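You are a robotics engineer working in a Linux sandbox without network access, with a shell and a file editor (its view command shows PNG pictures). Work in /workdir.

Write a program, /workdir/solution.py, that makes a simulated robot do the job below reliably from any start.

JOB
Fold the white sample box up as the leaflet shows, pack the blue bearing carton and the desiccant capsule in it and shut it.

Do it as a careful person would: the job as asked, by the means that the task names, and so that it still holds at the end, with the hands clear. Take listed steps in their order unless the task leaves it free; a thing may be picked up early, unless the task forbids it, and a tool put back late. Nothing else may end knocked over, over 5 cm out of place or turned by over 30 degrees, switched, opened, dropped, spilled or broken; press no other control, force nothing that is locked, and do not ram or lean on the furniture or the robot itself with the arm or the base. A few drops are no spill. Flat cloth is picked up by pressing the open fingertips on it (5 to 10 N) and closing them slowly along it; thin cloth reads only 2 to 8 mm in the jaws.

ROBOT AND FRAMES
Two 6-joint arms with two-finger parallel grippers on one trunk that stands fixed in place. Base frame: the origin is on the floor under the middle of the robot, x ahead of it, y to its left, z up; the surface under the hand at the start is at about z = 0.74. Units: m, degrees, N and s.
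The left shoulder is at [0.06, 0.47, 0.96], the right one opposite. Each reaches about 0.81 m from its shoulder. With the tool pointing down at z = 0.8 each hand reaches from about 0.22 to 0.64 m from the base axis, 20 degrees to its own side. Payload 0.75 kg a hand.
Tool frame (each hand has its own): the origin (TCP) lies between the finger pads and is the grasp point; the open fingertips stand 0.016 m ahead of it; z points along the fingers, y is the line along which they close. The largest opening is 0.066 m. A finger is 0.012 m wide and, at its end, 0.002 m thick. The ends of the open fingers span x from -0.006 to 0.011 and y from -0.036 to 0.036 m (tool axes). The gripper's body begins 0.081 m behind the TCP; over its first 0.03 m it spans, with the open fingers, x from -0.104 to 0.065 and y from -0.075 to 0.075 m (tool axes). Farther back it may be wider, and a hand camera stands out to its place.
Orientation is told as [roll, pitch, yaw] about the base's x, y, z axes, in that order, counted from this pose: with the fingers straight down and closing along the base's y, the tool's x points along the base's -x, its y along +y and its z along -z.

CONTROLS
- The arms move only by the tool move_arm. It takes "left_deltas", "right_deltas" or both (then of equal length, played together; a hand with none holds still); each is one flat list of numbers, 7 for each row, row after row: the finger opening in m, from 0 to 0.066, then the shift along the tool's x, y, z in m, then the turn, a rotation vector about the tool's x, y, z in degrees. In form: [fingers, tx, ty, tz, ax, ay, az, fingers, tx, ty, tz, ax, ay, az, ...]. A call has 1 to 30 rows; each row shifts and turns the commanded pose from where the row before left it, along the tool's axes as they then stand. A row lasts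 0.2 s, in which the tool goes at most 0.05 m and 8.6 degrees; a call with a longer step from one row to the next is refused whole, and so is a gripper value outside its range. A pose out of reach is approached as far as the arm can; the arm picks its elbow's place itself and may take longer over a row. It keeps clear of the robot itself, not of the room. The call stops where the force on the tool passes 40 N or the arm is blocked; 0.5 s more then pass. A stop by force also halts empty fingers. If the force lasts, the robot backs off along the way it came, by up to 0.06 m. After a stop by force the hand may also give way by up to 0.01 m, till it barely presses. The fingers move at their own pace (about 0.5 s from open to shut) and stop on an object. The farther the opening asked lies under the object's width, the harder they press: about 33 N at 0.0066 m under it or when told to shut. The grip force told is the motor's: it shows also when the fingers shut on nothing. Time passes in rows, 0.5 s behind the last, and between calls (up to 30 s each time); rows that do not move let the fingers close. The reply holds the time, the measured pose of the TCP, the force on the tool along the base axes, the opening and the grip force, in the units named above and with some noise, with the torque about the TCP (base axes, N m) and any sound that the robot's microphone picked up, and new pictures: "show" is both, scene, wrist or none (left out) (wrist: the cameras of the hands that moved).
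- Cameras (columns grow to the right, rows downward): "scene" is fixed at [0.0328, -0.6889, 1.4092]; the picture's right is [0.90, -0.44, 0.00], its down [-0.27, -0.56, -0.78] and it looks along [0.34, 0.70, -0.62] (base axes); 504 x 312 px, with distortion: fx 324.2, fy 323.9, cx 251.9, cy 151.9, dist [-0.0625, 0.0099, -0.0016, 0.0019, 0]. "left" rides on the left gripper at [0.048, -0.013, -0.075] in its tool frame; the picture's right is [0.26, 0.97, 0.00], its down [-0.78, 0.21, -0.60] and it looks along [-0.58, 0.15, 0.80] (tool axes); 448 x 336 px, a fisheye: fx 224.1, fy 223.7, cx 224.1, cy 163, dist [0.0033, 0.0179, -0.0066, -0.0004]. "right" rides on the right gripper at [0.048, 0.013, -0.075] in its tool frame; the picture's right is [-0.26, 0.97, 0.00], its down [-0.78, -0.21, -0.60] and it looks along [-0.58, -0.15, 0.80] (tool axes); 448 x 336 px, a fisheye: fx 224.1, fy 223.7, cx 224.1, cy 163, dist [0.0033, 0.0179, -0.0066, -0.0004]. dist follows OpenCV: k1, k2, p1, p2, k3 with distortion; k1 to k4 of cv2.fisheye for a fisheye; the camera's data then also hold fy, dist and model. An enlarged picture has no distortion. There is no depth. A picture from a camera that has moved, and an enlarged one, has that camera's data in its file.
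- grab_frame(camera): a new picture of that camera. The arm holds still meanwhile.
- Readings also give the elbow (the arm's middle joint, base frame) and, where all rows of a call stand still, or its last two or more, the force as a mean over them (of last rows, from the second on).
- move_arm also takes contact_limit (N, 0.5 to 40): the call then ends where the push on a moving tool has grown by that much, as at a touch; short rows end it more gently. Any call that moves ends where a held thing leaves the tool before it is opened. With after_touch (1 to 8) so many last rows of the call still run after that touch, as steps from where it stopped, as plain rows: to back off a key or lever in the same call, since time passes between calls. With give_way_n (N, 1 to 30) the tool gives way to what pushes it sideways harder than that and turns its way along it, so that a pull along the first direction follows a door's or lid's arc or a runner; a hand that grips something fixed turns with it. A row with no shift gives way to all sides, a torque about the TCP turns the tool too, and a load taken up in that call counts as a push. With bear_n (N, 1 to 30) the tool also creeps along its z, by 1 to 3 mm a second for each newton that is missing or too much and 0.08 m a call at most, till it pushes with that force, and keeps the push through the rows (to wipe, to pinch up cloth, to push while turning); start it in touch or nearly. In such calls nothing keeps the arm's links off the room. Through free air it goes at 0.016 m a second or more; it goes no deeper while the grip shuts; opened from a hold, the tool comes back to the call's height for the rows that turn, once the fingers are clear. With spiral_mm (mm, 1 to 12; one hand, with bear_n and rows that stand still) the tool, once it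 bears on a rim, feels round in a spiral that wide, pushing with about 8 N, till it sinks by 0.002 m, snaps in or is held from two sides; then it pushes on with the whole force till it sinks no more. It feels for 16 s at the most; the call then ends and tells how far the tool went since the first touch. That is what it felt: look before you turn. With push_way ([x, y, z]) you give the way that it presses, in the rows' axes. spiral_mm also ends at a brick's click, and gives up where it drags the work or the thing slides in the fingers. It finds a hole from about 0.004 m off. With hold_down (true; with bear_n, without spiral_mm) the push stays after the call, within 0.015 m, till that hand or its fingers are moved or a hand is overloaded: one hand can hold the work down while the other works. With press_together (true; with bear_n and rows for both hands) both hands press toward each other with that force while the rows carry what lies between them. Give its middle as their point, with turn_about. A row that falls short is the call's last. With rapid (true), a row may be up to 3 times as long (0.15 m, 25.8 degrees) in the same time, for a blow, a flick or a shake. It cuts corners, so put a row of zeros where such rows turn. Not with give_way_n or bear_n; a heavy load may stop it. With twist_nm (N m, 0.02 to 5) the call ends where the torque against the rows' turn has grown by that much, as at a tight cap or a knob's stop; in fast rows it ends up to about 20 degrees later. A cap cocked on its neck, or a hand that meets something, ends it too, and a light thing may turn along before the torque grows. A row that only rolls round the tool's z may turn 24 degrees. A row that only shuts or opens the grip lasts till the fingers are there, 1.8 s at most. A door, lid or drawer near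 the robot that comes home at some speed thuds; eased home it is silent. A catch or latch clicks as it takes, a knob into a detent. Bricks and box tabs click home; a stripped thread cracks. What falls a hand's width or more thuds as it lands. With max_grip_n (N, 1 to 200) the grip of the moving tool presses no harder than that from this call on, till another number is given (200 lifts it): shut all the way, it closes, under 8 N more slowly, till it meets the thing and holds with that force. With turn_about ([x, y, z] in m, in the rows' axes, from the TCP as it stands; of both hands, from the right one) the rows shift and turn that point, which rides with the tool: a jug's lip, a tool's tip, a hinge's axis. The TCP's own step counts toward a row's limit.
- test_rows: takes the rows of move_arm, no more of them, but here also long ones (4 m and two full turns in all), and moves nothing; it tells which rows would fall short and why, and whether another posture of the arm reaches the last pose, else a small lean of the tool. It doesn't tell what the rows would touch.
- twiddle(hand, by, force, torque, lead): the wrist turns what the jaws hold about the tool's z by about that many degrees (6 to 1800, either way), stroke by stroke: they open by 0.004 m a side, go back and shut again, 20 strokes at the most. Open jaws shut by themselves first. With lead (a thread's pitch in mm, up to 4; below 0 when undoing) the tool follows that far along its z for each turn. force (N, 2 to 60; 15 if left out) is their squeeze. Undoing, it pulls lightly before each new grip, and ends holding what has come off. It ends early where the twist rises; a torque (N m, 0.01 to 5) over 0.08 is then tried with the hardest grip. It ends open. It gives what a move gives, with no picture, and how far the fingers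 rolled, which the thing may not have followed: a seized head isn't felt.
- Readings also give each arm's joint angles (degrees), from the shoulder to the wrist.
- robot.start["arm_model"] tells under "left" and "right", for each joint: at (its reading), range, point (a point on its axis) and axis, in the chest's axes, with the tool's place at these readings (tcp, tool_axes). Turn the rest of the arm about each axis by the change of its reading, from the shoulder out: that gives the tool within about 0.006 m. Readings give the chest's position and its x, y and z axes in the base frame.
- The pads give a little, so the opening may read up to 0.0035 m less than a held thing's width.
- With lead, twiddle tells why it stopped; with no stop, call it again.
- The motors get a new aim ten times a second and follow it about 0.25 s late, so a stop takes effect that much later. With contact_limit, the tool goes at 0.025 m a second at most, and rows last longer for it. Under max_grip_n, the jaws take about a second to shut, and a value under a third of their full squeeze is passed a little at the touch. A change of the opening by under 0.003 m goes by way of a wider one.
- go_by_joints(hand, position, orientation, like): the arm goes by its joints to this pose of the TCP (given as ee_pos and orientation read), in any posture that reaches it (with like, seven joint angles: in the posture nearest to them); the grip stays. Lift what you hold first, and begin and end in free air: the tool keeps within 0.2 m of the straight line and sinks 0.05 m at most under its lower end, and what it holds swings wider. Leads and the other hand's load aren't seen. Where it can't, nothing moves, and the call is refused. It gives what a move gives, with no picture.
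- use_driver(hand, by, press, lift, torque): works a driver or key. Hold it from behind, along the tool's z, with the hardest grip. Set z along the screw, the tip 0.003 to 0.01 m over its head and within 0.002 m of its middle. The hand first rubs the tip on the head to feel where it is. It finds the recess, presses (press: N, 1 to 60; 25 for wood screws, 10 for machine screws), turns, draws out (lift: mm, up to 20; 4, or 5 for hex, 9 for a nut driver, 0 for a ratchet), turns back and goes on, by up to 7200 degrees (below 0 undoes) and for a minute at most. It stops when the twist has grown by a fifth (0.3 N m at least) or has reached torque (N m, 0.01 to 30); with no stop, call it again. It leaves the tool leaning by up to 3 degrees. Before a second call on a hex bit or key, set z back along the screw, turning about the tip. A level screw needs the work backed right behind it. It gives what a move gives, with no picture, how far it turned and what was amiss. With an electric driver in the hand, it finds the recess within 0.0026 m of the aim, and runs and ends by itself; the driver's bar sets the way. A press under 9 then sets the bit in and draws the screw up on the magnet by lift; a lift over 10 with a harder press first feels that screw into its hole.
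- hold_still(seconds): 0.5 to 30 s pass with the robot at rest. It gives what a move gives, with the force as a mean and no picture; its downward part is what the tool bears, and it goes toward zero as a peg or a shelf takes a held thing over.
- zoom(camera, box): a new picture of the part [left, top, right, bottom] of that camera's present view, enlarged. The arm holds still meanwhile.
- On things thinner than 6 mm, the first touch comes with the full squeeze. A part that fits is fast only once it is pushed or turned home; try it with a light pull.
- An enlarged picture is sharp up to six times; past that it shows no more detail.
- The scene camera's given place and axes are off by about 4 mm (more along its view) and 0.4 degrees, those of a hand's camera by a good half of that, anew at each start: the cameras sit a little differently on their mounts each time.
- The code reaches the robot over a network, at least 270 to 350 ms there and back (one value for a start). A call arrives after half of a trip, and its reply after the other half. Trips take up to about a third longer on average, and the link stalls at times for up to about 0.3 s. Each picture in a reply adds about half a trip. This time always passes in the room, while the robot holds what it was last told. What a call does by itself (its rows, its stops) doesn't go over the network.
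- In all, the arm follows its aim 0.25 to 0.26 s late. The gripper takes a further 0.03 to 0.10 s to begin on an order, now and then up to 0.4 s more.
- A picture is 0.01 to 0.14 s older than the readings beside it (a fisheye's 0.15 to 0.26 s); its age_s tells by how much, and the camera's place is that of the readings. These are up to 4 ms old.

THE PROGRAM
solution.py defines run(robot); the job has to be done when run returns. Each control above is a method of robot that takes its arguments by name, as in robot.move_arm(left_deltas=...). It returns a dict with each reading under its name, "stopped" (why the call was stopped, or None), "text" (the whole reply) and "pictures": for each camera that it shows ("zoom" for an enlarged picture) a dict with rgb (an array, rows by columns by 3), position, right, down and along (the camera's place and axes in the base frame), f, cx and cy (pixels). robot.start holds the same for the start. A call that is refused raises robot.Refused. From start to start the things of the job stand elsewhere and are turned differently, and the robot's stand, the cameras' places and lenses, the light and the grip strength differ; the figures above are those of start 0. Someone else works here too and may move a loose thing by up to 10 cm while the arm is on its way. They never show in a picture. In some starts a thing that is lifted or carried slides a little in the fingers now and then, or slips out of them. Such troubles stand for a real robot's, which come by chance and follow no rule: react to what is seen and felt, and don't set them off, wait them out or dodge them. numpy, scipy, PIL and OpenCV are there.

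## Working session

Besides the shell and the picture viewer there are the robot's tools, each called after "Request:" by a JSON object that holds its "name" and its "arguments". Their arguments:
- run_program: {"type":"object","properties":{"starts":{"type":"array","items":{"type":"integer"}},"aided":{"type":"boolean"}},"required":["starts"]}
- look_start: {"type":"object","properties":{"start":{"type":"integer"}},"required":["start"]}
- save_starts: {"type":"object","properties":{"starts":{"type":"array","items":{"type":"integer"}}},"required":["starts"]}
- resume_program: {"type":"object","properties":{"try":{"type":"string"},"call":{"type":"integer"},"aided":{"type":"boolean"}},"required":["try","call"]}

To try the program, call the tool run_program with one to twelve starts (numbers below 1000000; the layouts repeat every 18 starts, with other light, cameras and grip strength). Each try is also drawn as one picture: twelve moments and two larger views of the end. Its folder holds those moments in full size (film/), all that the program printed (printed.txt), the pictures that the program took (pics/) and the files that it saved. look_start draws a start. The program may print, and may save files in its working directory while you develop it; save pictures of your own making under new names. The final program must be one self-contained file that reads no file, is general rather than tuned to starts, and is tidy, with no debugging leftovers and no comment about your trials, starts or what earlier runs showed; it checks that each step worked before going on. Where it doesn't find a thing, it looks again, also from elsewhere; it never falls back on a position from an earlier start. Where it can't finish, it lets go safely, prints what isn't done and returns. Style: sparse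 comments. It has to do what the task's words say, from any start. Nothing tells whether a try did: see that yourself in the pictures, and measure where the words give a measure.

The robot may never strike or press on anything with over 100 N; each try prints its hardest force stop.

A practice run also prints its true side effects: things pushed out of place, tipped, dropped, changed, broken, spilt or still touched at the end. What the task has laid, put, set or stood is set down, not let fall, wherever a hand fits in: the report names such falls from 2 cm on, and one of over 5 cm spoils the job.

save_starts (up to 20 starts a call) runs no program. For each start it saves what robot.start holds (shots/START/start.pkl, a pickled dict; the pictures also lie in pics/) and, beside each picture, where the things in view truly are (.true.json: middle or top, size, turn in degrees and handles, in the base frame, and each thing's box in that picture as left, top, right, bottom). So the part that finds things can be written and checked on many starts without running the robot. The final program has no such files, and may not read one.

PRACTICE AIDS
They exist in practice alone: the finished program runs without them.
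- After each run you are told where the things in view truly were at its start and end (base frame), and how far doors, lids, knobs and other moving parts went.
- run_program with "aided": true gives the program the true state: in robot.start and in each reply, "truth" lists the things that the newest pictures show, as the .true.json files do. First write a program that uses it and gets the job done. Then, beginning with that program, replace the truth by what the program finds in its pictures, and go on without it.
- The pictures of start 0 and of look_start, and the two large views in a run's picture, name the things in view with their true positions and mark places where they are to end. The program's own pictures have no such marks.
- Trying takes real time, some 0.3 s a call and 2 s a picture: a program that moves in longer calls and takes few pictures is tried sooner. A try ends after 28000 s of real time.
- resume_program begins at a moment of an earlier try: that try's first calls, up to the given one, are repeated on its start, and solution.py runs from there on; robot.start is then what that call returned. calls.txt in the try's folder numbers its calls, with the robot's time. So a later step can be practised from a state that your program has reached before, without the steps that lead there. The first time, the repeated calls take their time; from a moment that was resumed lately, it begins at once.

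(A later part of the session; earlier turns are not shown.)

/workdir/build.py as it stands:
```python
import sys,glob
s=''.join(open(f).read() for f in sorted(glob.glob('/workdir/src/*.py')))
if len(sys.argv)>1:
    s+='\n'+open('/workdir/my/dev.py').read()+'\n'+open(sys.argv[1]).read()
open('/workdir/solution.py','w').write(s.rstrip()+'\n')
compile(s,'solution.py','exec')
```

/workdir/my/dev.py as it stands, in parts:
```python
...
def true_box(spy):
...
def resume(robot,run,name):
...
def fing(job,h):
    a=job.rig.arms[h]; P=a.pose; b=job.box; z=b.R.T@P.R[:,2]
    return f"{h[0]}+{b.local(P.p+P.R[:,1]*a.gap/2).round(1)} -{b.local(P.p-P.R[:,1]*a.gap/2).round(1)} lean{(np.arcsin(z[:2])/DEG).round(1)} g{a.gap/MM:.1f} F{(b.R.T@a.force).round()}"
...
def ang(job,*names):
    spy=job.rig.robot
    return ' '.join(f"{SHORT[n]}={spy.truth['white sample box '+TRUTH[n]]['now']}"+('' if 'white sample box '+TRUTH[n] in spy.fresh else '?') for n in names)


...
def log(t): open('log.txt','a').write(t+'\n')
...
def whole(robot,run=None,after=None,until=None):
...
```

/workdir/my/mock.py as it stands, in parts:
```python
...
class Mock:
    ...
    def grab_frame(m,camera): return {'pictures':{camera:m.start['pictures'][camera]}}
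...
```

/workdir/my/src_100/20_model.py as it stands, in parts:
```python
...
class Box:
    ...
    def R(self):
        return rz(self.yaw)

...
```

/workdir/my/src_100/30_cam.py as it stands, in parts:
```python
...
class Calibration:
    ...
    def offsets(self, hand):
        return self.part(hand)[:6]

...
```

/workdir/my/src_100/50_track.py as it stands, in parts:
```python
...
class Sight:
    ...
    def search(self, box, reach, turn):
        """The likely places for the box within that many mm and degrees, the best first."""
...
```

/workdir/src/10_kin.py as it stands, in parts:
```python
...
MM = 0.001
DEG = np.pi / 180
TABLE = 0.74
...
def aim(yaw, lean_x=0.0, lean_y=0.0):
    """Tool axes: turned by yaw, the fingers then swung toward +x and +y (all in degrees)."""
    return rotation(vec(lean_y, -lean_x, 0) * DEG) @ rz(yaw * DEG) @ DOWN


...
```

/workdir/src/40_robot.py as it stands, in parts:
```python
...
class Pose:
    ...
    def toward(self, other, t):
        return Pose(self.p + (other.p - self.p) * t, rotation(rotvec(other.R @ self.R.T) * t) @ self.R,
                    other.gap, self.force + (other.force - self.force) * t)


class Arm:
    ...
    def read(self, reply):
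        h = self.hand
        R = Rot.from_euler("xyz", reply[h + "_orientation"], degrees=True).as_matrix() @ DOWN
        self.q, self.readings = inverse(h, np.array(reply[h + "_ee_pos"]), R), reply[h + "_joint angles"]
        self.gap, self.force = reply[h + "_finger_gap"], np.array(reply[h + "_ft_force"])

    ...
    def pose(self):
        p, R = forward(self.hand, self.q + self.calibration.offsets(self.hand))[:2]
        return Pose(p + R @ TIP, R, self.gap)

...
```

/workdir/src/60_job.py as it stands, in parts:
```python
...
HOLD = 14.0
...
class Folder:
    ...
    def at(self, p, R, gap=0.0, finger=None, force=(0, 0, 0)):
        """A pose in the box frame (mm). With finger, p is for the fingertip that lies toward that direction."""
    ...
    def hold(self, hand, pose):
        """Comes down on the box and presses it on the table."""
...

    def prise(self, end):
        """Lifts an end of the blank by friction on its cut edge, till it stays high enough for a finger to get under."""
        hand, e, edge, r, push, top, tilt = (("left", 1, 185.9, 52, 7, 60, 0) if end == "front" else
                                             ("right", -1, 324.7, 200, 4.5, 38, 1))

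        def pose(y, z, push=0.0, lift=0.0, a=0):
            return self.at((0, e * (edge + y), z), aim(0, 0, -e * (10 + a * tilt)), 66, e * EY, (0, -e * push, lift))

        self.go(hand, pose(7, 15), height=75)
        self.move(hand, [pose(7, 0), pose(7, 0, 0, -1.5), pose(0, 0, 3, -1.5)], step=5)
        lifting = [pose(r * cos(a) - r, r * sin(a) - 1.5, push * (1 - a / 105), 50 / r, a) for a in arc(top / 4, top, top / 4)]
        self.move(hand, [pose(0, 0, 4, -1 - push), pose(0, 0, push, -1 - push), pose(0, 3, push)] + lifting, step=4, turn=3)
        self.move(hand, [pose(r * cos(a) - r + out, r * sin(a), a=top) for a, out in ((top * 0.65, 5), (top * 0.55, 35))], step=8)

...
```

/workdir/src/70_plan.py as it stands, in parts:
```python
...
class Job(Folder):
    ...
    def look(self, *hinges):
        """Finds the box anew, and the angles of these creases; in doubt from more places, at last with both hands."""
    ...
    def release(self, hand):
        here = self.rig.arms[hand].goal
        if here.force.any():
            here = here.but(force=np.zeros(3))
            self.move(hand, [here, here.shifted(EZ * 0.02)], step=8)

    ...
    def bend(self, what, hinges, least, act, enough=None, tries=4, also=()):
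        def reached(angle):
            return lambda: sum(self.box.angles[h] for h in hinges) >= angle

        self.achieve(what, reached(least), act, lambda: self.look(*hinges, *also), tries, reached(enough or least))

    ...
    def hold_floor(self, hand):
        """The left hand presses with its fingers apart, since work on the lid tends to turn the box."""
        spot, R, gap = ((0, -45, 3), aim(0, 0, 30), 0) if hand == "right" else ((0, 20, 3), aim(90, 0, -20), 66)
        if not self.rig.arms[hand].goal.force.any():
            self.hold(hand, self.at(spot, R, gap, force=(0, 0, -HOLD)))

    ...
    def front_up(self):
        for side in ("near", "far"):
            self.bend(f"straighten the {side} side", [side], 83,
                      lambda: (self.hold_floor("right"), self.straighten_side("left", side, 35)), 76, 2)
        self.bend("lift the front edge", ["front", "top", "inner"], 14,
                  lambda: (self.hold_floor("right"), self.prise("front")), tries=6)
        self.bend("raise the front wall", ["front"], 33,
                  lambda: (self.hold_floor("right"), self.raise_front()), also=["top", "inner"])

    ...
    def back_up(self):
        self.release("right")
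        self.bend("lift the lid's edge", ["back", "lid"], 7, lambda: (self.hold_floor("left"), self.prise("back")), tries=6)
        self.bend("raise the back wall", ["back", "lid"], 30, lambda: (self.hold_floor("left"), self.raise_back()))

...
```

```bash
cd /workdir; cat > my/lg.sh <<'E'
# my/lg.sh RUNDIR FROM TO : compact log
sed -n "/$2/,/$3/p" runs/$1/log.txt | sed -E 's/ F=[0-9?]+ T=[0-9?]+ I=[0-9?]+//; s/ (far|near|fFE|nFE)=(8[6-9]|9[0-2])\??//g; s/ z0.74[01]//; s/ tilt0//; s/box 0//; s/\|[0-9]+s\]/]/; s/^[a-z_]*>//' | cut -c1-${4:-230}
E
sh my/lg.sh 101_start556 . NOTHING | head -70
```

```text
release [272] .349 -0.072 1.1 fBE=-25 nBE=-38 nW=1? |l [-82 117 170] e[ 1 -0 10] g66 F[ 8 -10 -2] |r*[ -1 -42 27] e[-1 3 4] g0 F[ 5 5 -9] 
go [273] .349 -0.072 1.1 fBE=-25 nBE=-38 nW=1? |l*[ 2 19 30] e[ 2 -1 12] g66 F[ 3 -2 4] |r [ -1 -42 28] e[-1 3 5] g0 F[ 4 5 -8] 
hold [274] .348 -0.072 1.1 fBE=-25 nBE=-38 nW=1? |l*[ 1 23 4] e[1 3 1] g66 F[-3 4 14] |r [ -1 -41 29] e[-1 3 6] g0 F[ 3 4 -6] 
go [275] .348 -0.071 1.1 fBE=-25 nBE=-38 nW=1? |l [ 0 23 4] e[0 3 1] g66 F[-2 2 14] |r*[ 86 -105  37] e[2 4 6] g40 F[1 1 4] 
fold_ear [276] .348 -0.071 1.1 fBE=168 nBE=-38 nW=1? |l [ 0 23 4] e[0 3 1] g66 F[-1 1 16] |r*[ 43 -42 33] e[4 1 5] g40 F[-9 -9 4] 
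fold_ear [277] .348 -0.071 1.1 fBE=88 nBE=-38 nW=1? |l [ 0 23 4] e[0 3 1] g66 F[-1 -1 15] |r*[ 29 -103  88] e[1 2 3] g40 F[-0 1 -8] 
go [278] .348 -0.071 1.1 fBE=88 nBE=-38 nW=1 |l [ 0 23 4] e[0 3 1] g66 F[-0 -1 16] |r*[ -82 -112 163] e[0 1 3] g66 F[ 9 8 -3] 
^err -0 1 -1  q0.37
^after fold the far back ear
go [281] .348 -0.071 1.1 fBE=88 nBE=-38 nW=1 |l [ 2 19 4] e[0 3 1] g66 F[-1 -1 16] |r*[ -87 -102  32] e[2 2 1] g40 F[-4 -6 5] 
fold_ear [282] .348 -0.071 1.1 fBE=88 nBE=171 nW=1 |l [ 2 19 4] e[0 3 1] g66 F[-0 -2 16] |r*[-39 -44 26] e[-1 -1 -2] g40 F[ 6 5 -5] 
fold_ear [283] .348 -0.071 1.1 fBE=88 nBE=90 nW=1 |l [ 2 19 4] e[0 3 1] g66 F[ 0 -1 16] |r*[ -28 -105  87] e[-1 0 1] g40 F[ 0 1 -9] 
go [284] .348 -0.071 1.1 fBE=88 nBE=90 nW=1 |l [ 2 19 4] e[0 3 1] g66 F[ 1 -0 16] |r*[ -83 -118 161] e[-1 -1 1] g66 F[-8 -5 -1] 
^err -0 1 -1  q0.36
^after fold the near back ear
CHECKPOINT back ears call 286
go [287] .348 -0.071 1.1 fBE=88 nBE=90 nW=1? |l [ 2 20 4] e[0 3 1] g66 F[ 1 -1 16] |r*[ -0 -298  22] e[-0 2 2] g66 F[3 1 5] 
prise [288] .348 -0.071 1.1 fBE=88 nBE=90 nW=1? |l [ 2 20 4] e[1 3 1] g66 F[ 1 -3 15] |r*[  2 -297  7] e[ 2 -5 2] g66 F[-12 -13 22] 
prise [289] .349 -0.069 0.6 fBE=88 nBE=90 nW=1? |l [ 2 21 4] e[1 5 1] g66 F[ 2 -3 18] |r*[  0 -266 105] e[ 0 13 5] g66 F[ 0 1 -8] 
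prise [290] .349 -0.069 0.6 fBE=88 nBE=90 nW=1? |l [ 2 21 4] e[1 5 1] g66 F[ 1 -2 16] |r*[  1 -251 153] e[1 9 6] g66 F[ 3 0 -8] 
prise [291] .349 -0.069 0.6 fBE=88 nBE=90 nW=1? |l [ 2 21 4] e[1 5 1] g66 F[ 2 -2 17] |r*[  1 -322  97] e[1 2 2] g66 F[-8 4 2] 
go [292] .349 -0.069 0.6 fBE=88 nBE=90 |l [ 2 21 4] e[1 5 1] g66 F[ 1 -1 18] |r*[ -82 -118 160] e[-1 -1 -0] g66 F[-7 -6 -0] 
^err -1 1 -0 nW:-4 q0.35
^after lift the lid's edge
go [295] .349 -0.069 0.6 fBE=88 nBE=90 |l [ 2 19 4] e[1 5 1] g66 F[ 1 -2 16] |r*[  1 -297  20] e[ 1 2 -1] g66 F[3 0 5] 
prise [296] .349 -0.069 0.6 fBE=88 nBE=90 |l [ 2 19 4] e[1 5 1] g66 F[ 0 -1 17] |r*[  3 -294  7] e[ 3 -2 2] g66 F[-11 -12 14] 
prise [297] .349 -0.068 0.6 B=14 L=12 Fl=2 fBE=88 nBE=90 |l [ 2 20 4] e[1 6 1] g66 F[ 0 1 18] |r*[  2 -267 107] e[ 2 12 6] g66 F[ 1 1 -8] 
prise [298] .349 -0.068 0.6 B=23 L=13 Fl=2 fBE=88 nBE=90 |l [ 2 20 4] e[1 6 1] g66 F[ 0 1 18] |r*[ -0 -251 153] e[-0 9 6] g66 F[ 2 0 -8] 
prise [299] .349 -0.068 0.6 B=2 L=-2 Fl=1 fBE=88 nBE=90 |l [ 2 20 4] e[1 6 1] g66 F[-0 -0 17] |r*[  1 -321  97] e[1 4 1] g66 F[-6 2 3] 
go [300] .349 -0.068 0.6 B=2 L=-2 Fl=1? fBE=88 nBE=90 |l [ 2 20 4] e[1 6 1] g66 F[ 0 0 17] |r*[ -83 -121 160] e[-1 -1 0] g66 F[-6 -5 -1] 
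^err -1 1 -0  q0.36
^after lift the lid's edge
go [303] .349 -0.068 0.6 B=2? L=-2 Fl=1 fBE=88 nBE=90 |l [ 2 19 4] e[1 6 1] g66 F[ 0 0 18] |r*[ -1 -298  22] e[-1 2 2] g66 F[2 1 4] 
prise [304] .349 -0.068 0.6 B=2? L=-2 Fl=1 fBE=88 nBE=90 |l [ 2 19 4] e[2 6 1] g66 F[ 1 -1 18] |r*[  2 -298  7] e[ 2 -6 2] g66 F[-14 -15 22] 
prise [305] .349 -0.067 0.6 B=17 L=8 fBE=88 nBE=90 |l [ 2 20 4] e[2 6 1] g66 F[-1 2 18] |r*[  1 -268 106] e[ 1 11 6] g66 F[-0 -0 -8] 
prise [306] .349 -0.067 0.6 B=24 L=12 Fl=2 fBE=88 nBE=90 |l [ 2 20 4] e[2 6 1] g66 F[-1 1 18] |r*[  1 -252 152] e[1 8 6] g66 F[ 2 0 -8] 
prise [307] .349 -0.067 0.6 B=4 L=-2 Fl=1 fBE=88 nBE=90 |l [ 2 20 4] e[2 6 1] g66 F[ 0 1 18] |r*[  0 -323  96] e[0 1 0] g66 F[-8 4 2] 
go [308] .349 -0.067 0.6 B=4 L=-2 Fl=1? fBE=88 nBE=90 |l [ 2 20 4] e[2 6 1] g66 F[-1 0 17] |r*[ -81 -121 160] e[ 1 -1 0] g66 F[-8 -6 -1] 
^err -0 1 -0  q0.36
^after lift the lid's edge
go [311] .349 -0.067 0.6 B=4? L=-2 Fl=1 fBE=88 nBE=90 |l [ 2 19 4] e[2 6 1] g66 F[-0 1 18] |r*[  0 -296  24] e[0 3 3] g66 F[1 1 4] 
prise [312] .349 -0.067 0.6 B=4? L=-2 Fl=1 fBE=88 nBE=90 |l [ 2 19 4] e[2 6 1] g66 F[-1 -0 17] |r*[  3 -298  7] e[ 3 -6 2] g66 F[-15 -15 23] 
prise [313] .350 -0.067 1.1 B=17 L=7 fBE=88 nBE=90 |l [ 2 19 4] e[2 7 1] g66 F[-1 1 18] |r*[  1 -268 104] e[ 1 11 4] g66 F[ 1 0 -8] 
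prise [314] .350 -0.067 1.1 B=24 L=12 Fl=2 fBE=88 nBE=90 |l [ 2 19 4] e[2 7 1] g66 F[-0 1 18] |r*[  2 -252 151] e[2 8 5] g66 F[ 2 0 -7] 
prise [315] .350 -0.067 1.1 B=4 L=-3 Fl=1 fBE=88 nBE=90 |l [ 2 19 4] e[2 7 1] g66 F[-1 2 18] |r*[  1 -324  94] e[ 1 1 -1] g66 F[-8 3 3] 
go [316] .350 -0.067 1.1 B=4 L=-3 Fl=1? fBE=88 nBE=90 |l [ 2 19 4] e[2 7 1] g66 F[-0 1 17] |r*[ -79 -122 157] e[ 3 -1 -3] g66 F[-7 -6 0] 
^err -1 1 -1 nW:-4 q0.36
^after lift the lid's edge
go [319] .350 -0.067 1.1 B=4? L=-3 Fl=1 fBE=88 nBE=90 |l [ 2 19 4] e[2 7 1] g66 F[-0 1 18] |r*[  0 -298  20] e[ 0 1 -1] g66 F[2 0 6] 
prise [320] .350 -0.067 1.1 B=4? L=-3 Fl=1 fBE=88 nBE=90 |l [ 2 19 4] e[2 7 1] g66 F[ 0 0 18] |r*[  3 -297  7] e[ 3 -5 2] g66 F[-14 -14 19] 
prise [321] .350 -0.066 1.1 B=18 L=7 fBE=88 nBE=90 |l [ 2 19 4] e[2 7 1] g66 F[-0 2 18] |r*[ -0 -267 105] e[-0 11 5] g66 F[ 0 1 -9] 
prise [322] .350 -0.066 1.1 B=24 L=11 Fl=2 fBE=88 nBE=90 |l [ 2 19 4] e[2 7 1] g66 F[ 0 1 18] |r*[ -0 -252 152] e[-0 9 5] g66 F[ 0 -0 -8] 
prise [323] .350 -0.067 1.1 B=4 L=-3 Fl=1 fBE=88 nBE=90 |l [ 2 19 4] e[2 7 1] g66 F[-1 2 18] |r*[  0 -322  97] e[0 2 1] g66 F[-7 3 3] 
go [324] .350 -0.067 1.1 B=4 L=-3 Fl=1? fBE=88 nBE=90 |l [ 2 19 4] e[2 7 1] g66 F[-1 1 18] |r*[ -80 -124 161] e[ 2 -3 1] g66 F[-7 -5 -0] 
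^err -1 2 -1 nW:-4 q0.35
^after lift the lid's edge
go [327] .350 -0.067 1.1 B=4? L=-3 Fl=1 fBE=88 nBE=90 |l [ 2 18 4] e[2 7 1] g66 F[-1 0 18] |r*[  0 -299  23] e[ 0 -0 2] g66 F[2 1 4] 
prise [328] .350 -0.067 1.1 B=4? L=-3 Fl=1 fBE=88 nBE=90 |l [ 2 18 4] e[2 7 1] g66 F[ 1 1 16] |r*[  3 -298  7] e[ 3 -6 2] g66 F[-13 -15 17] 
prise [329] .350 -0.066 1.1 B=18 L=7 fBE=88 nBE=90 |l [ 2 19 4] e[3 7 1] g66 F[-1 2 18] |r*[ -0 -266 104] e[-0 13 4] g66 F[-1 1 -8] 
prise [330] .350 -0.066 1.1 B=24 L=11 Fl=1 fBE=88 nBE=90 |l [ 2 19 4] e[3 7 1] g66 F[-1 2 19] |r*[ -0 -251 150] e[-0 9 4] g66 F[-0 -0 -8] 
prise [331] .350 -0.066 1.1 B=4 L=-3 Fl=1 fBE=88 nBE=90 |l [ 2 19 4] e[3 7 1] g66 F[ 0 1 17] |r*[  0 -322  95] e[ 0 3 -1] g66 F[-8 2 3] 
go [332] .350 -0.066 1.1 B=4 L=-3 Fl=1? fBE=88 nBE=90 |l [ 2 19 4] e[3 7 1] g66 F[-0 2 18] |r*[ -83 -123 158] e[-0 -1 -2] g66 F[-8 -6 -0] 
^err -1 1 -1 nW:-4 q0.36
^after lift the lid's edge
release [335] .351 -0.068 1.1 B=5 L=-2 Fl=1? fBE=88 nBE=90 |l*[ 0 12 26] e[1 1 3] g66 F[ 3 -4 -7] |r [ -83 -123 158] e[ 0 -1 -2] g66 F[-6 -5 0] 
go [336] .351 -0.068 1.1 B=5 L=-2 Fl=1 fBE=88 nBE=90 |l*[-47 334 208] e[ 1 -2 8] g66 F[ 8 -7 -0] |r [ -83 -122 158] e[ 1 -0 -2] g66 F[-2 -2 2] 
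go [337] .351 -0.068 1.1 B=5 L=-2 Fl=1 fBE=88 nBE=90 |l [-47 334 208] e[ 1 -2 8] g66 F[ 7 -6 -1] |r*[ -50 -203 201] e[-1 1 1] g66 F[9 7 0] 
```

```bash
cd /workdir; python3 - <<'E'
import glob,re
def g(l,k): m=re.search(rf' {k}=(-?\d+)',l); return int(m[1]) if m else 0
for d in sorted(glob.glob('runs/09[3-9]*')+glob.glob('runs/1*')):
    L=open(d+'/log.txt').read().split('CHECKPOINT back ears')
    if len(L)<2: continue
    out=[]
    for l in L[1].split('CHECKPOINT')[0].split('\n'):
        if '>prise' in l or '>raise_back' in l: out.append(('p' if 'prise' in l else 'r')+f"{g(l,'B')}/{g(l,'L')}/{g(l,'Fl')}")
    print(d[5:],' '.join(out[:18]))
E
grep -h -A7 "CHECKPOINT back ears" runs/100_start513/log.txt runs/100_start537/log.txt runs/100_start557/log.txt| grep ">prise" | sed 's/box.*|r/|r/'
```

```text
093_start3 p0/0/0 p0/24/7 p0/39/7 p0/10/1 r0/29/0 r0/29/0 r83/17/0 r31/14/0
093_start6 p0/0/0 p4/21/5 p2/37/5 p0/9/1 r0/28/0 r0/29/0 r80/20/0 r30/14/0
094_start0 p0/0/0 p0/24/5 p2/37/5 p0/8/0 r0/28/0 r0/29/0 r82/18/0 r30/13/0
094_start1 p0/0/0 p1/23/5 p1/39/5 p0/10/1 r0/29/0 r0/30/0 r79/21/0 r28/14/0
095_start14 p0/0/0 p5/19/4 p2/37/4 p0/9/1 r0/28/0 r0/28/0 r81/19/0 r30/13/0
095_start2 p0/0/0 p0/24/7 p0/38/7 p0/10/1 r0/29/0 r0/29/0 r82/17/0 r30/12/0
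099_start10 p0/0/0 p0/24/7 p0/38/7 p0/10/1 r0/29/0 r0/29/0 r82/17/0 r30/14/0
099_start533 p0/0/0 p2/22/5 p2/37/5 p0/8/1 r0/28/0 r0/29/0 r80/19/0 r30/14/0
099_start534 p0/0/0 p3/22/5 p2/37/5 p0/8/1 r9/29/0 r9/29/0 r83/17/0 r31/13/0
100_start508 p0/0/0 p2/24/5 p2/38/5 p0/9/0 r0/29/0 r0/29/0 r81/18/0 r29/14/0
100_start513 p0/0/0 p2/23/5 p0/39/5 p0/10/1 r0/29/0 r0/30/0 r82/17/0 r30/14/0
100_start537 p0/0/0 p3/21/5 p4/34/5 p0/7/1 r0/28/0 r0/28/0 r73/30/0 r27/13/0
100_start557 p0/0/0 p5/19/4 p4/34/4 p0/7/1 p0/5/0 p6/22/0 p11/28/1 p0/7/1 r0/28/0 r0/28/0 r86/13/0 r32/10/0
101_start556 p0/0/0 p0/0/0 p0/0/0 p0/0/0 p0/0/0 p14/12/2 p23/13/2 p2/-2/1 p2/-2/1 p17/8/0 p24/12/2 p4/-2/1 p4/-2/1 p17/7/0 p24/12/2 p4/-3/1 p4/-3/1 p18/7/0
back_up>prise [311|769s] |r*[  2 -295  5] e[ 2 -3 -0] g66 F[ -9 -10 15] 
back_up>prise [312|776s] |r*[  3 -277 105] e[3 2 5] g66 F[-0 -7 -3] 
back_up>prise [313|779s] |r*[  3 -256 152] e[3 4 5] g66 F[ 2 -2 -3] 
back_up>prise [314|782s] |r*[ -0 -323  95] e[-0 1 -0] g66 F[-7 3 2] 
back_up>prise [307|788s] |r*[ -1 -291  6] e[-1 1 0] g66 F[-3 -6 3] 
back_up>prise [308|795s] |r*[  4 -276 104] e[4 2 4] g66 F[ 0 -6 -6] 
back_up>prise [309|798s] |r*[  4 -256 151] e[4 4 5] g66 F[ 1 -3 -6] 
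back_up>prise [310|802s] |r*[  2 -324  95] e[ 2 0 -1] g66 F[-8 4 2] 
back_up>prise [255|612s] |r*[ -1 -291  5] e[-1 1 -1] g66 F[-10 -7  6] 
back_up>prise [256|619s] |r*[  3 -278 105] e[3 1 4] g66 F[-1 -7 -4] 
back_up>prise [257|622s] |r*[  3 -257 152] e[3 3 6] g66 F[ 0 -3 -3] 
back_up>prise [258|626s] |r*[  1 -326  95] e[ 1 -1 -1] g66 F[-8 4 2] 
```

```bash
cd /workdir; cat > my/e6.py <<'E'
def experiment(robot):
    job,rig,box=resume(robot,'101','back ears')
    own=job.move
    def move(hand,path,**k):
        if not isinstance(path,list) or k.get('free'): return own(hand,path,**k)
        for p in path:
            own(hand,p,**k); a=rig.arms[hand]
            print(ang(job,'back','lid','flap'),fing(job,hand),'e',(box.R.T@(a.pose.p-a.goal.p)/MM).round(),'q',(a.q/DEG).round(), 'dq',((a.q-a.wanted)/DEG).round(1))
            if len(SPY.pics)<16 and a.pose.p[2]<TABLE+.06:
                p=SPY.grab_frame(camera='right')['pictures']['right']; SPY.pics.append((str(len(SPY.pics)),p['rgb'][100:300,60:360]))
    job.move=move
    print('sag',rig.right.sag/DEG,'off',rig.calibration.offsets('right')/DEG)
    for k in range(2):
        job.prise('back'); print('--'); job.look('back','lid')
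E
python3 build.py my/e6.py
```

```text
(no output)
```

Request:
{"name": "resume_program", "arguments": {"try": "101_start556", "call": 286, "aided": true}}

```text
start 556: the program ran to its end; ended at 796 s after 46 calls; force stops 0; side effects: sample box is still touched; picture: runs/102_start556/film.png
truly, at the start (base frame, m): white sample box middle [0.397, -0.188, 0.741], turned 164.0 degrees; blue bearing carton middle [0.284, 0.148, 0.75], turned 122.0 degrees; white sample box inside top [0.397, -0.189, 0.743], turned 164.0 degrees; desiccant capsule middle [0.23, 0.255, 0.75], turned -20.0 degrees; white sample box front wall middle [0.427, -0.085, 0.741], turned to -0.0 degrees (shut 90.0, open 0.0); white sample box right side middle [0.3, -0.159, 0.741], turned to -0.0 degrees (shut 90.0, open 0.0); white sample box wall top middle [0.435, -0.059, 0.741], turned to -0.0 degrees (shut 90.0, open 0.0); white sample box right front ear middle [0.33, -0.056, 0.741], turned to -0.0 degrees (shut 90.0, open 0.0); white sample box inner wall middle [0.442, -0.032, 0.741], turned to 0.0 degrees (shut 90.0, open 0.0); white sample box left side middle [0.494, -0.216, 0.741], turned to -0.0 degrees (shut 90.0, open 0.0); white sample box left front ear middle [0.524, -0.113, 0.741], turned to -0.0 degrees (shut 90.0, open 0.0); white sample box back wall middle [0.368, -0.29, 0.741], turned to -0.0 degrees (shut 90.0, open 0.0); white sample box right back ear middle [0.271, -0.261, 0.741], turned to 0.0 degrees (shut 90.0, open 0.0); white sample box left back ear middle [0.465, -0.317, 0.741], turned to 0.0 degrees (shut 90.0, open 0.0); leaflet middle [0.67, -0.026, 0.873], turned -96.0 degrees; white sample box lid middle [0.339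, -0.387, 0.741], turned to 0.0 degrees (shut 90.0, open 0.0)
truly, at the end (base frame, m): white sample box middle [0.349, -0.069, 0.741], turned -179.0 degrees; blue bearing carton middle [0.435, 0.192, 0.75], turned -179.0 degrees; white sample box inside top [0.349, -0.07, 0.743], turned -179.0 degrees; desiccant capsule middle [0.23, 0.255, 0.75], turned -20.0 degrees; white sample box inner wall middle [0.348, 0.006, 0.766], turned to 90.0 degrees (shut 90.0, open 0.0); white sample box front wall middle [0.348, 0.013, 0.766], turned to 89.4 degrees (shut 90.0, open 0.0); white sample box wall top middle [0.348, 0.01, 0.791], turned to 89.1 degrees (shut 90.0, open 0.0); white sample box right side middle [0.273, -0.07, 0.766], turned to 89.4 degrees (shut 90.0, open 0.0); white sample box left side middle [0.426, -0.068, 0.766], turned to 89.1 degrees (shut 90.0, open 0.0); white sample box right back ear middle [0.301, -0.147, 0.766], turned to 90.3 degrees (shut 90.0, open 0.0); white sample box left back ear middle [0.4, -0.147, 0.766], turned to 87.7 degrees (shut 90.0, open 0.0); white sample box back wall middle [0.351, -0.175, 0.743], turned to 2.6 degrees (shut 90.0, open 0.0); white sample box right lid wing middle [0.261, -0.28, 0.745], turned to 0.9 degrees (shut 90.0, open 0.0); white sample box lid middle [0.352, -0.276, 0.745], turned to -1.7 degrees (shut 90.0, open 0.0); white sample box left lid wing middle [0.443, -0.278, 0.745], turned to 0.2 degrees (shut 90.0, open 0.0); white sample box lid flap middle [0.353, -0.372, 0.747], turned to 1.2 degrees (shut 90.0, open 0.0)
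truly, parts that move: white sample box front wall turns from 90 (shut) to 0 (open) degrees: -0 at the start, -0 to 89.4 on the way, 89.4 at the end; white sample box right side turns from 90 (shut) to 0 (open) degrees: -0 at the start, -0 to 89.8 on the way, 89.4 at the end; white sample box wall top turns from 90 (shut) to 0 (open) degrees: -0 at the start, -0 to 89.2 on the way, 89.1 at the end; white sample box right front ear turns from 90 (shut) to 0 (open) degrees: -0 at the start, -0 to 89.6 on the way, 89.6 at the end; white sample box inner wall turns from 90 (shut) to 0 (open) degrees: 0 at the start, 0 to 90 on the way, 90 at the end; white sample box left side turns from 90 (shut) to 0 (open) degrees: -0 at the start, -0 to 89.2 on the way, 89.1 at the end; white sample box left front ear turns from 90 (shut) to 0 (open) degrees: -0 at the start, -0 to 89.6 on the way, 89.6 at the end; white sample box back wall turns from 90 (shut) to 0 (open) degrees: -0 at the start, -0 to 22.8 on the way, 2.6 at the end
 0.1  0.7  0.3 -0.4]
B=0.3 L=-0.4 Fl=0.8 r+[  -0.1 -299.1  121.2] -[   0.2 -342.7   71.8] lean[-0.2 48.5] g65.9 F[-8.  3.  2.] e [0. 4. 1.] q [-14.  17. 130.  48.  63. -57.] dq [ 0.5  0.2 -0.   0.5  0.3 -0.3]
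--
B=0.3 L=-0.4 Fl=0.8 r+[   1.1 -265.    13.5] -[   0.9 -329.8    1.6] lean[ 0.2 10.4] g65.8 F[ 2.  1. 11.] e [1. 2. 2.] q [ 15.  20. 132.  17.  27.  -9.] dq [ 0.  -0.3 -0.1  0.7  0.2 -0.3]
B=0.3 L=-0.4 Fl=0.8 r+[   1.2 -265.2   13.4] -[   1.  -329.8    1.5] lean[ 0.3 10.4] g65.7 F[ 3. -0. 15.] e [1. 2. 2.] q [ 15.  20. 132.  17.  27.  -9.] dq [ 0.  -0.3 -0.   0.7  0.1 -0.3]
B=0.3 L=-0.4 Fl=0.8 r+[   4.5 -260.7   13.8] -[   1.7 -325.6    1.5] lean[ 0.4 10.8] g66.1 F[ -9. -11.  14.] e [ 3. -1.  2.] q [ 15.  20. 131.  18.  27.  -7.] dq [-0.8 -0.2 -0.2  1.4  0.2  0.4]
B=0.3 L=-0.4 Fl=0.6 r+[   4.6 -259.6   13.4] -[   1.9 -324.5    1. ] lean[ 0.5 10.8] g66.1 F[ -9. -13.  15.] e [3. 0. 1.] q [ 15.  20. 131.  18.  27.  -7.] dq [-0.6 -0.1 -0.1  1.6 -0.1  0.4]
B=0.3 L=-0.4 Fl=0.6 r+[   4.9 -259.6   13.3] -[   2.  -324.5    1. ] lean[ 0.5 10.8] g66.1 F[-10. -14.  16.] e [3. 0. 1.] q [ 15.  20. 131.  18.  27.  -7.] dq [-0.6 -0.1 -0.2  1.5 -0.   0.7]
B=0.5 L=-0.2 Fl=0.6 r+[   3.8 -259.4   15.3] -[   1.7 -324.3    3. ] lean[ 0.2 10.8] g66.1 F[  1. -10. -10.] e [3. 0. 0.] q [ 15.  20. 131.  18.  28.  -7.] dq [-0.6  0.1 -0.2  1.6  0.  -0.2]
B=1.5 L=7.6 Fl=0.6 r+[   3.8 -258.9   56.3] -[   2.3 -320.8   33.1] lean[ 0.6 20.5] g66.1 F[ 9. -8. -7.] e [3. 1. 2.] q [  9.  14. 132.  31.  35. -24.] dq [-0.5 -0.1 -0.1  1.7  0.2 -0.5]
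B=1.5? L=10.0 Fl=1.6 r+[  -1.6 -242.5   99.9] -[  -1.8 -299.2   65.9] lean[ 0.  30.9] g66.1 F[ 4.  1. -8.] e [-2. 14.  3.] q [  6.  10. 133.  41.  45. -34.] dq [ 1.6 -0.1  0.3  3.   0.1 -0.6]
B=15.5 L=13.0 Fl=2.2 r+[  -0.2 -237.1  140.9] -[   0.1 -287.6   98.2] lean[-0.2 40.2] g66.1 F[ 0.  1. -8.] e [-0. 12.  5.] q [  2.   8. 131.  47.  54. -39.] dq [ 1.4 -0.  -0.2  2.1  0.7 -0.2]
B=22.8 L=13.1 Fl=2.3 r+[  -0.2 -229.   176.8] -[   0.2 -272.   126.5] lean[-0.1 49.5] g66.1 F[-0. -1. -8.] e [ 0. 10.  6.] q [ -1.   6. 131.  54.  62. -43.] dq [ 1.2 -0.2 -0.1  1.7  0.5 -0.1]
B=14.3 L=6.5 Fl=2.2 r+[  -0.2 -264.6  132.1] -[  -0.4 -308.4   82.6] lean[ 0.2 48.5] g66.1 F[0. 0. 4.] e [-0.  3. -1.] q [ -7.  14. 132.  53.  61. -53.] dq [ 0.3  0.2  0.3  1.  -0.2 -0.5]
B=2.6 L=-1.7 Fl=1.2 r+[  -0.4 -299.1  121. ] -[  -0.2 -342.9   71.5] lean[ 0.1 48.4] g66.1 F[-7.  3.  3.] e [-0.  3.  0.] q [-14.  17. 131.  49.  63. -57.] dq [ 0.4  0.   0.3  0.7 -0.  -0.5]
--
```

```bash
cd /workdir; head -14 runs/102_start556/printed.txt | cut -c1-220
```

```text
sag [ 0.032  0.253  0.279 -0.124 -0.39  -0.075] off [-2.006 -0.913  0.948  4.922  0.468  2.503]
B=0.0 L=-0.0 Fl=0.0 r+[  -0.8 -266.7   13.3] -[  -1.5 -331.6    1.6] lean[-0.1 10.3] g65.9 F[-3. -2. 14.] e [-1.  0.  2.] q [ 14.  20. 132.  17.  27.  -9.] dq [-0.2 -0.4  0.2  0.4  0.4  0.2]
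B=0.0 L=-0.0 Fl=0.0 r+[  -0.3 -266.7   13.3] -[  -1.5 -331.5    1.4] lean[-0.1 10.4] g65.9 F[-4. -3. 19.] e [-1.  0.  2.] q [ 14.  20. 132.  17.  27.  -9.] dq [-0.2 -0.3  0.2  0.6  0.4  0.2]
B=0.0 L=-0.0 Fl=0.0 r+[   3.6 -263.8   13.7] -[  -0.1 -328.5    1.6] lean[ 0.1 10.6] g65.9 F[-11. -13.  16.] e [ 2. -4.  2.] q [ 14.  20. 131.  17.  27.  -7.] dq [-1.2 -0.3  0.   1.   0.5  1.2]
B=0.0 L=-0.0 Fl=0.0 r+[   4.8 -260.2   13.2] -[   1.1 -324.9    1.1] lean[ 0.2 10.5] g65.9 F[-13. -14.  22.] e [ 3. -0.  1.] q [ 15.  20. 131.  17.  27.  -6.] dq [-0.6 -0.  -0.4  0.9  0.3  1.9]
B=0.0 L=-0.0 Fl=0.0 r+[   4.9 -260.2   13.2] -[   1.1 -324.8    1.1] lean[ 0.1 10.6] g65.9 F[-10. -13.  19.] e [ 3. -0.  1.] q [ 15.  20. 131.  17.  28.  -6.] dq [-0.6  0.  -0.4  0.9  0.5  2. ]
B=0.4 L=0.1 Fl=-0.0 r+[   3.3 -258.7   16.2] -[   1.4 -323.5    3.9] lean[-0.1 10.7] g65.9 F[ -1. -11. -10.] e [2. 1. 1.] q [ 15.  20. 131.  17.  28.  -7.] dq [-0.4  0.1 -0.5  1.2  0.6  0.2]
B=2.1 L=7.0 Fl=-0.0 r+[   1.9 -257.6   57.1] -[   0.9 -319.2   33.8] lean[ 0.1 20.7] g65.9 F[ 6. -8. -6.] e [1. 2. 3.] q [  9.  14. 132.  31.  36. -25.] dq [-0.4 -0.2 -0.2  1.6  0.7 -0.7]
B=0.3 L=-0.4 Fl=0.8 r+[  -1.6 -241.9  100.5] -[  -1.8 -298.4   66.5] lean[-0.6 31.1] g65.9 F[-0.  0. -8.] e [-2. 15.  4.] q [  5.  10. 132.  41.  46. -34.] dq [ 1.6  0.2 -0.2  2.5  1.  -0.2]
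B=0.3 L=-0.4 Fl=0.8 r+[   0.9 -237.   142.5] -[   0.9 -287.2   99.8] lean[-0.2 40.5] g65.9 F[ 2.  0. -8.] e [ 1. 13.  7.] q [  1.   7. 131.  47.  55. -39.] dq [ 1.4 -0.1 -0.4  2.1  0.9  0.1]
B=0.3 L=-0.4 Fl=0.8 r+[  -0.3 -227.9  177. ] -[   0.5 -270.5  126.7] lean[-0.5 49.8] g65.9 F[ 1. -0. -7.] e [ 0. 11.  6.] q [ -1.   7. 131.  53.  63. -44.] dq [ 1.3  0.1 -0.3  1.8  0.9 -0.4]
B=0.3 L=-0.4 Fl=0.8 r+[  -0.5 -264.4  133. ] -[  -0.6 -307.9   83.5] lean[-0.1 48.7] g65.9 F[-1.  1.  4.] e [-1.  3.  0.] q [ -8.  14. 132.  52.  61. -53.] dq [ 0.3  0.3  0.1  0.7  0.3 -0.4]
B=0.3 L=-0.4 Fl=0.8 r+[  -0.1 -299.1  121.2] -[   0.2 -342.7   71.8] lean[-0.2 48.5] g65.9 F[-8.  3.  2.] e [0. 4. 1.] q [-14.  17. 130.  48.  63. -57.] dq [ 0.5  0.2 -0.   0.5  0.3 -0.3]
--
```

View /workdir/my/sheet.png

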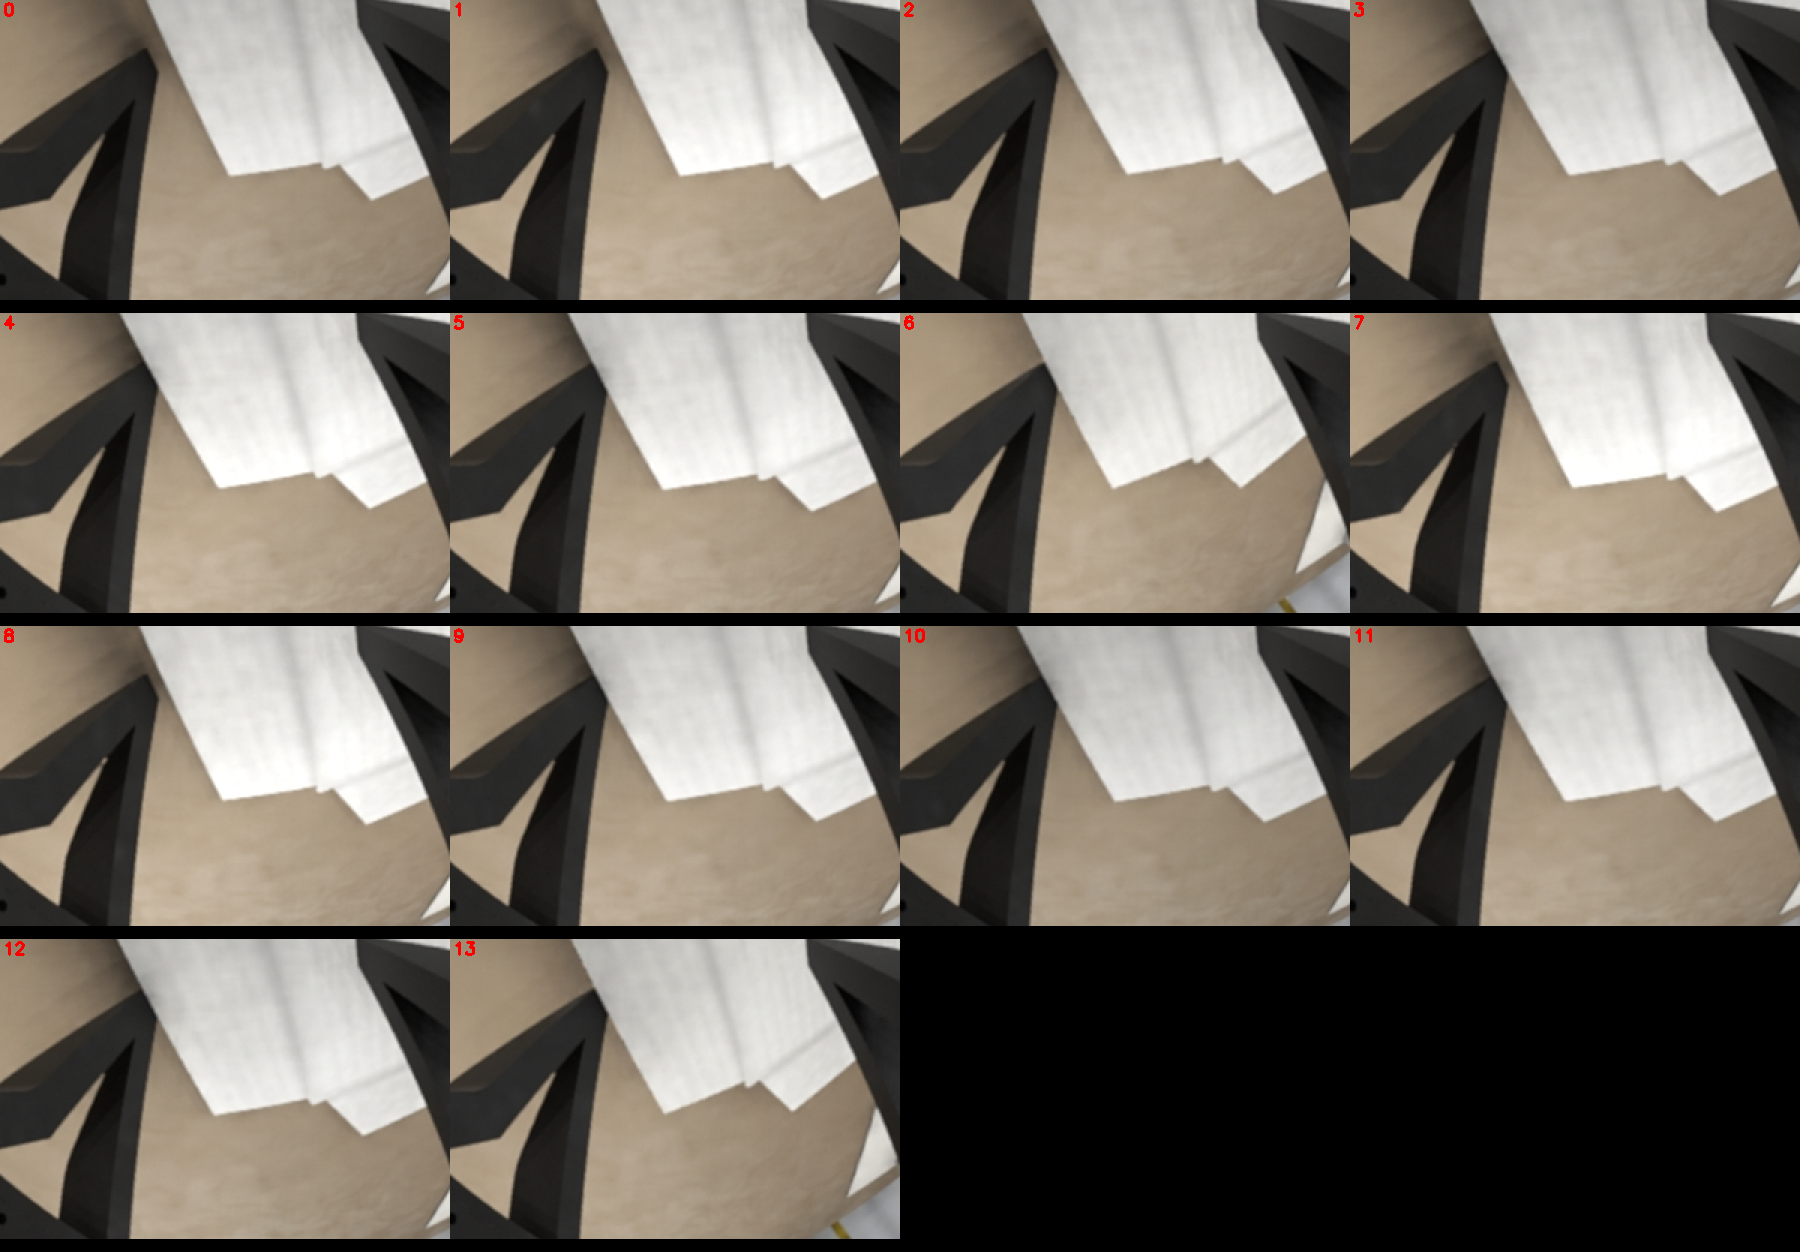

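```bash
cd /workdir; cat > my/e6.py <<'E'
def experiment(robot):
    job,rig,box=resume(robot,'101','back ears')
    job.release('left'); job.hold('left',job.at((0,20,3),aim(90,0,-20),0,force=(0,0,-HOLD)))
    own=job.move
    def move(hand,path,**k):
        if not isinstance(path,list) or k.get('free') or len(path)<6: return own(hand,path,**k)
        path=path[:4]+[path[3].toward(path[4],t) for t in (.25,.5,.75)]+path[4:]
        for p in path[2:]:
            own(hand,p,**k); a=rig.arms[hand]
            print(ang(job,'back','lid','flap'),fing(job,hand).split(' -',1)[1],'e',(box.R.T@(a.pose.p-a.goal.p)/MM).round(),'dq',((a.q-a.wanted)/DEG).round(1),'yaw',round(true_box(SPY).yaw/DEG,1))
    job.move=move
    job.prise('back'); job.look('back','lid'); print(ang(job,'back','lid','flap'))
E
python3 build.py my/e6.py
```

```text
(no output)
```

Request:
{"name": "resume_program", "arguments": {"try": "101_start556", "call": 286, "aided": true}}

```text
start 556: the program ran to its end; ended at 760 s after 17 calls; force stops 0; side effects: sample box is still touched; picture: runs/103_start556/film.png
truly, at the start (base frame, m): white sample box middle [0.397, -0.188, 0.741], turned 164.0 degrees; blue bearing carton middle [0.284, 0.148, 0.75], turned 122.0 degrees; white sample box inside top [0.397, -0.189, 0.743], turned 164.0 degrees; desiccant capsule middle [0.23, 0.255, 0.75], turned -20.0 degrees; white sample box front wall middle [0.427, -0.085, 0.741], turned to -0.0 degrees (shut 90.0, open 0.0); white sample box right side middle [0.3, -0.159, 0.741], turned to -0.0 degrees (shut 90.0, open 0.0); white sample box wall top middle [0.435, -0.059, 0.741], turned to -0.0 degrees (shut 90.0, open 0.0); white sample box right front ear middle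 [0.33, -0.056, 0.741], turned to -0.0 degrees (shut 90.0, open 0.0); white sample box inner wall middle [0.442, -0.032, 0.741], turned to 0.0 degrees (shut 90.0, open 0.0); white sample box left side middle [0.494, -0.216, 0.741], turned to -0.0 degrees (shut 90.0, open 0.0); white sample box left front ear middle [0.524, -0.113, 0.741], turned to -0.0 degrees (shut 90.0, open 0.0); white sample box back wall middle [0.368, -0.29, 0.741], turned to -0.0 degrees (shut 90.0, open 0.0); white sample box right back ear middle [0.271, -0.261, 0.741], turned to 0.0 degrees (shut 90.0, open 0.0); white sample box left back ear middle [0.465, -0.317, 0.741], turned to 0.0 degrees (shut 90.0, open 0.0); leaflet middle [0.67, -0.026, 0.873], turned -96.0 degrees; white sample box lid middle [0.339, -0.387, 0.741], turned to 0.0 degrees (shut 90.0, open 0.0)
truly, at the end (base frame, m): white sample box middle [0.349, -0.069, 0.741], turned -179.0 degrees; blue bearing carton middle [0.435, 0.192, 0.75], turned -179.0 degrees; white sample box inside top [0.349, -0.071, 0.743], turned -179.0 degrees; desiccant capsule middle [0.23, 0.255, 0.75], turned -20.0 degrees; white sample box inner wall middle [0.348, 0.005, 0.766], turned to 90.0 degrees (shut 90.0, open 0.0); white sample box front wall middle [0.348, 0.013, 0.766], turned to 89.4 degrees (shut 90.0, open 0.0); white sample box wall top middle [0.348, 0.009, 0.791], turned to 89.1 degrees (shut 90.0, open 0.0); white sample box right front ear middle [0.3, 0.009, 0.766], turned to 89.6 degrees (shut 90.0, open 0.0); white sample box right side middle [0.272, -0.07, 0.766], turned to 89.4 degrees (shut 90.0, open 0.0); white sample box left side middle [0.425, -0.068, 0.766], turned to 89.1 degrees (shut 90.0, open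 0.0); white sample box right back ear middle [0.3, -0.148, 0.766], turned to 90.3 degrees (shut 90.0, open 0.0); white sample box left back ear middle [0.399, -0.148, 0.766], turned to 87.7 degrees (shut 90.0, open 0.0); white sample box back wall middle [0.35, -0.176, 0.742], turned to 0.3 degrees (shut 90.0, open 0.0); white sample box right lid wing middle [0.26, -0.281, 0.742], turned to 0.9 degrees (shut 90.0, open 0.0); white sample box lid middle [0.351, -0.277, 0.742], turned to -0.4 degrees (shut 90.0, open 0.0); white sample box left lid wing middle [0.442, -0.279, 0.742], turned to 0.1 degrees (shut 90.0, open 0.0)
truly, parts that move: white sample box front wall turns from 90 (shut) to 0 (open) degrees: -0 at the start, -0 to 89.4 on the way, 89.4 at the end; white sample box right side turns from 90 (shut) to 0 (open) degrees: -0 at the start, -0 to 89.5 on the way, 89.4 at the end; white sample box wall top turns from 90 (shut) to 0 (open) degrees: -0 at the start, -0 to 89.2 on the way, 89.1 at the end; white sample box right front ear turns from 90 (shut) to 0 (open) degrees: -0 at the start, -0 to 89.6 on the way, 89.6 at the end; white sample box inner wall turns from 90 (shut) to 0 (open) degrees: 0 at the start, 0 to 90 on the way, 90 at the end; white sample box left side turns from 90 (shut) to 0 (open) degrees: -0 at the start, -0 to 89.1 on the way, 89.1 at the end; white sample box left front ear turns from 90 (shut) to 0 (open) degrees: -0 at the start, -0 to -0 on the way, -0 at the end; white sample box back wall turns from 90 (shut) to 0 (open) degrees: -0 at the start, -0 to 2.5 on the way, 0.3 at the end
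B=0.4 L=-0.0 Fl=-0.0 258.6   15.6] -[   1.2 -323.3    3.2] lean[-0.  10.8] g65.9 F[-1. -9. -9.] e [2. 1. 1.] dq [-0.4  0.1 -0.3  1.6  0.4 -0.5] yaw 0.6
B=1.8 L=7.2 Fl=-0.0 257.8   56.2] -[   1.7 -319.5   33.3] lean[ 0.8 20.4] g65.9 F[ 9. -7. -6.] e [2. 2. 2.] dq [-0.2 -0.3  0.2  1.8 -0.2 -0.6] yaw 1.1
B=2.2 L=8.8 Fl=1.1 257.2   66.5] -[   1.  -317.9   40.8] lean[ 0.7 22.9] g65.9 F[ 8. -7. -6.] e [2. 2. 2.] dq [-0.3 -0.2  0.3  2.  -0.1 -0.9] yaw 0.6
B=2.5 L=10.6 Fl=2.5 256.5   77.2] -[   0.7 -316.1   49. ] lean[ 0.8 25.3] g65.9 F[ 8. -8. -5.] e [1. 2. 2.] dq [-0.4 -0.3  0.4  2.  -0.1 -0.8] yaw 0.6
B=0.3 L=-0.4 Fl=0.9 4.2 -243.9   88.3] -[  -4.4 -301.7   56.6] lean[-0.6 28.7] g65.9 F[ 2.  3. -8.] e [-4. 14.  2.] dq [ 1.3  0.1  0.4  3.1  0.7 -1.1] yaw 0.6
B=0.3 L=-0.4 Fl=0.9 4.  -242.4   99.4] -[  -4.  -299.    65.7] lean[-0.5 30.7] g65.9 F[-0.  1. -8.] e [-4. 14.  3.] dq [ 1.7 -0.2  0.4  2.5  0.4 -0.4] yaw 0.6
B=0.3 L=-0.4 Fl=0.9 1.9 -236.5  140.5] -[  -1.9 -286.7   97.8] lean[-0.5 40.4] g65.9 F[ 1.  1. -8.] e [-2. 13.  5.] dq [ 1.5 -0.   0.   2.2  0.8 -0.1] yaw 0.6
B=0.3 L=-0.4 Fl=0.9 1.7 -228.5  176.6] -[  -1.1 -271.2  126.4] lean[-0.5 49.5] g65.9 F[ 1.  1. -8.] e [-1. 10.  5.] dq [ 1.3 -0.1 -0.1  1.6  0.8 -0.2] yaw 0.6
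B=0.3 L=-0.4 Fl=0.9
```

```bash
cd /workdir; python3 - <<'E'
def sub(f,a,b):
    s=open(f).read(); assert s.count(a)==1,(f,a,s.count(a)); open(f,'w').write(s.replace(a,b))
sub('src/60_job.py','def prise(self, end):','def prise(self, end, top):')
sub('src/60_job.py','''        hand, e, edge, r, push, top, tilt = (("left", 1, 185.9, 52, 7, 60, 0) if end == "front" else
                                             ("right", -1, 324.7, 200, 4.5, 38, 1))
''','''        hand, e, edge, r, push, tilt = ("left", 1, 185.9, 52, 7, 0) if end == "front" else ("right", -1, 324.7, 200, 4.5, 1)
''')
sub('src/70_plan.py','self.prise("front")','self.prise("front", 60)')
sub('src/70_plan.py','''        self.bend("lift the lid's edge", ["back", "lid"], 7, lambda: (self.hold_floor("left"), self.prise("back")), tries=6)
''','''        lifts = iter([38] + [58] * 5)
        self.bend("lift the lid's edge", ["back", "lid"], 7,
                  lambda: (self.hold_floor("left"), self.prise("back", next(lifts))), 4, tries=6)
''')
E
cat > my/e5.py <<'E'
def experiment(robot):
    here=os.getcwd()
    if '513' in here: whole(robot,'100','back ears')
    else: whole(robot,'101','back ears')
E
python3 build.py my/e5.py
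```

```text
(no output)
```

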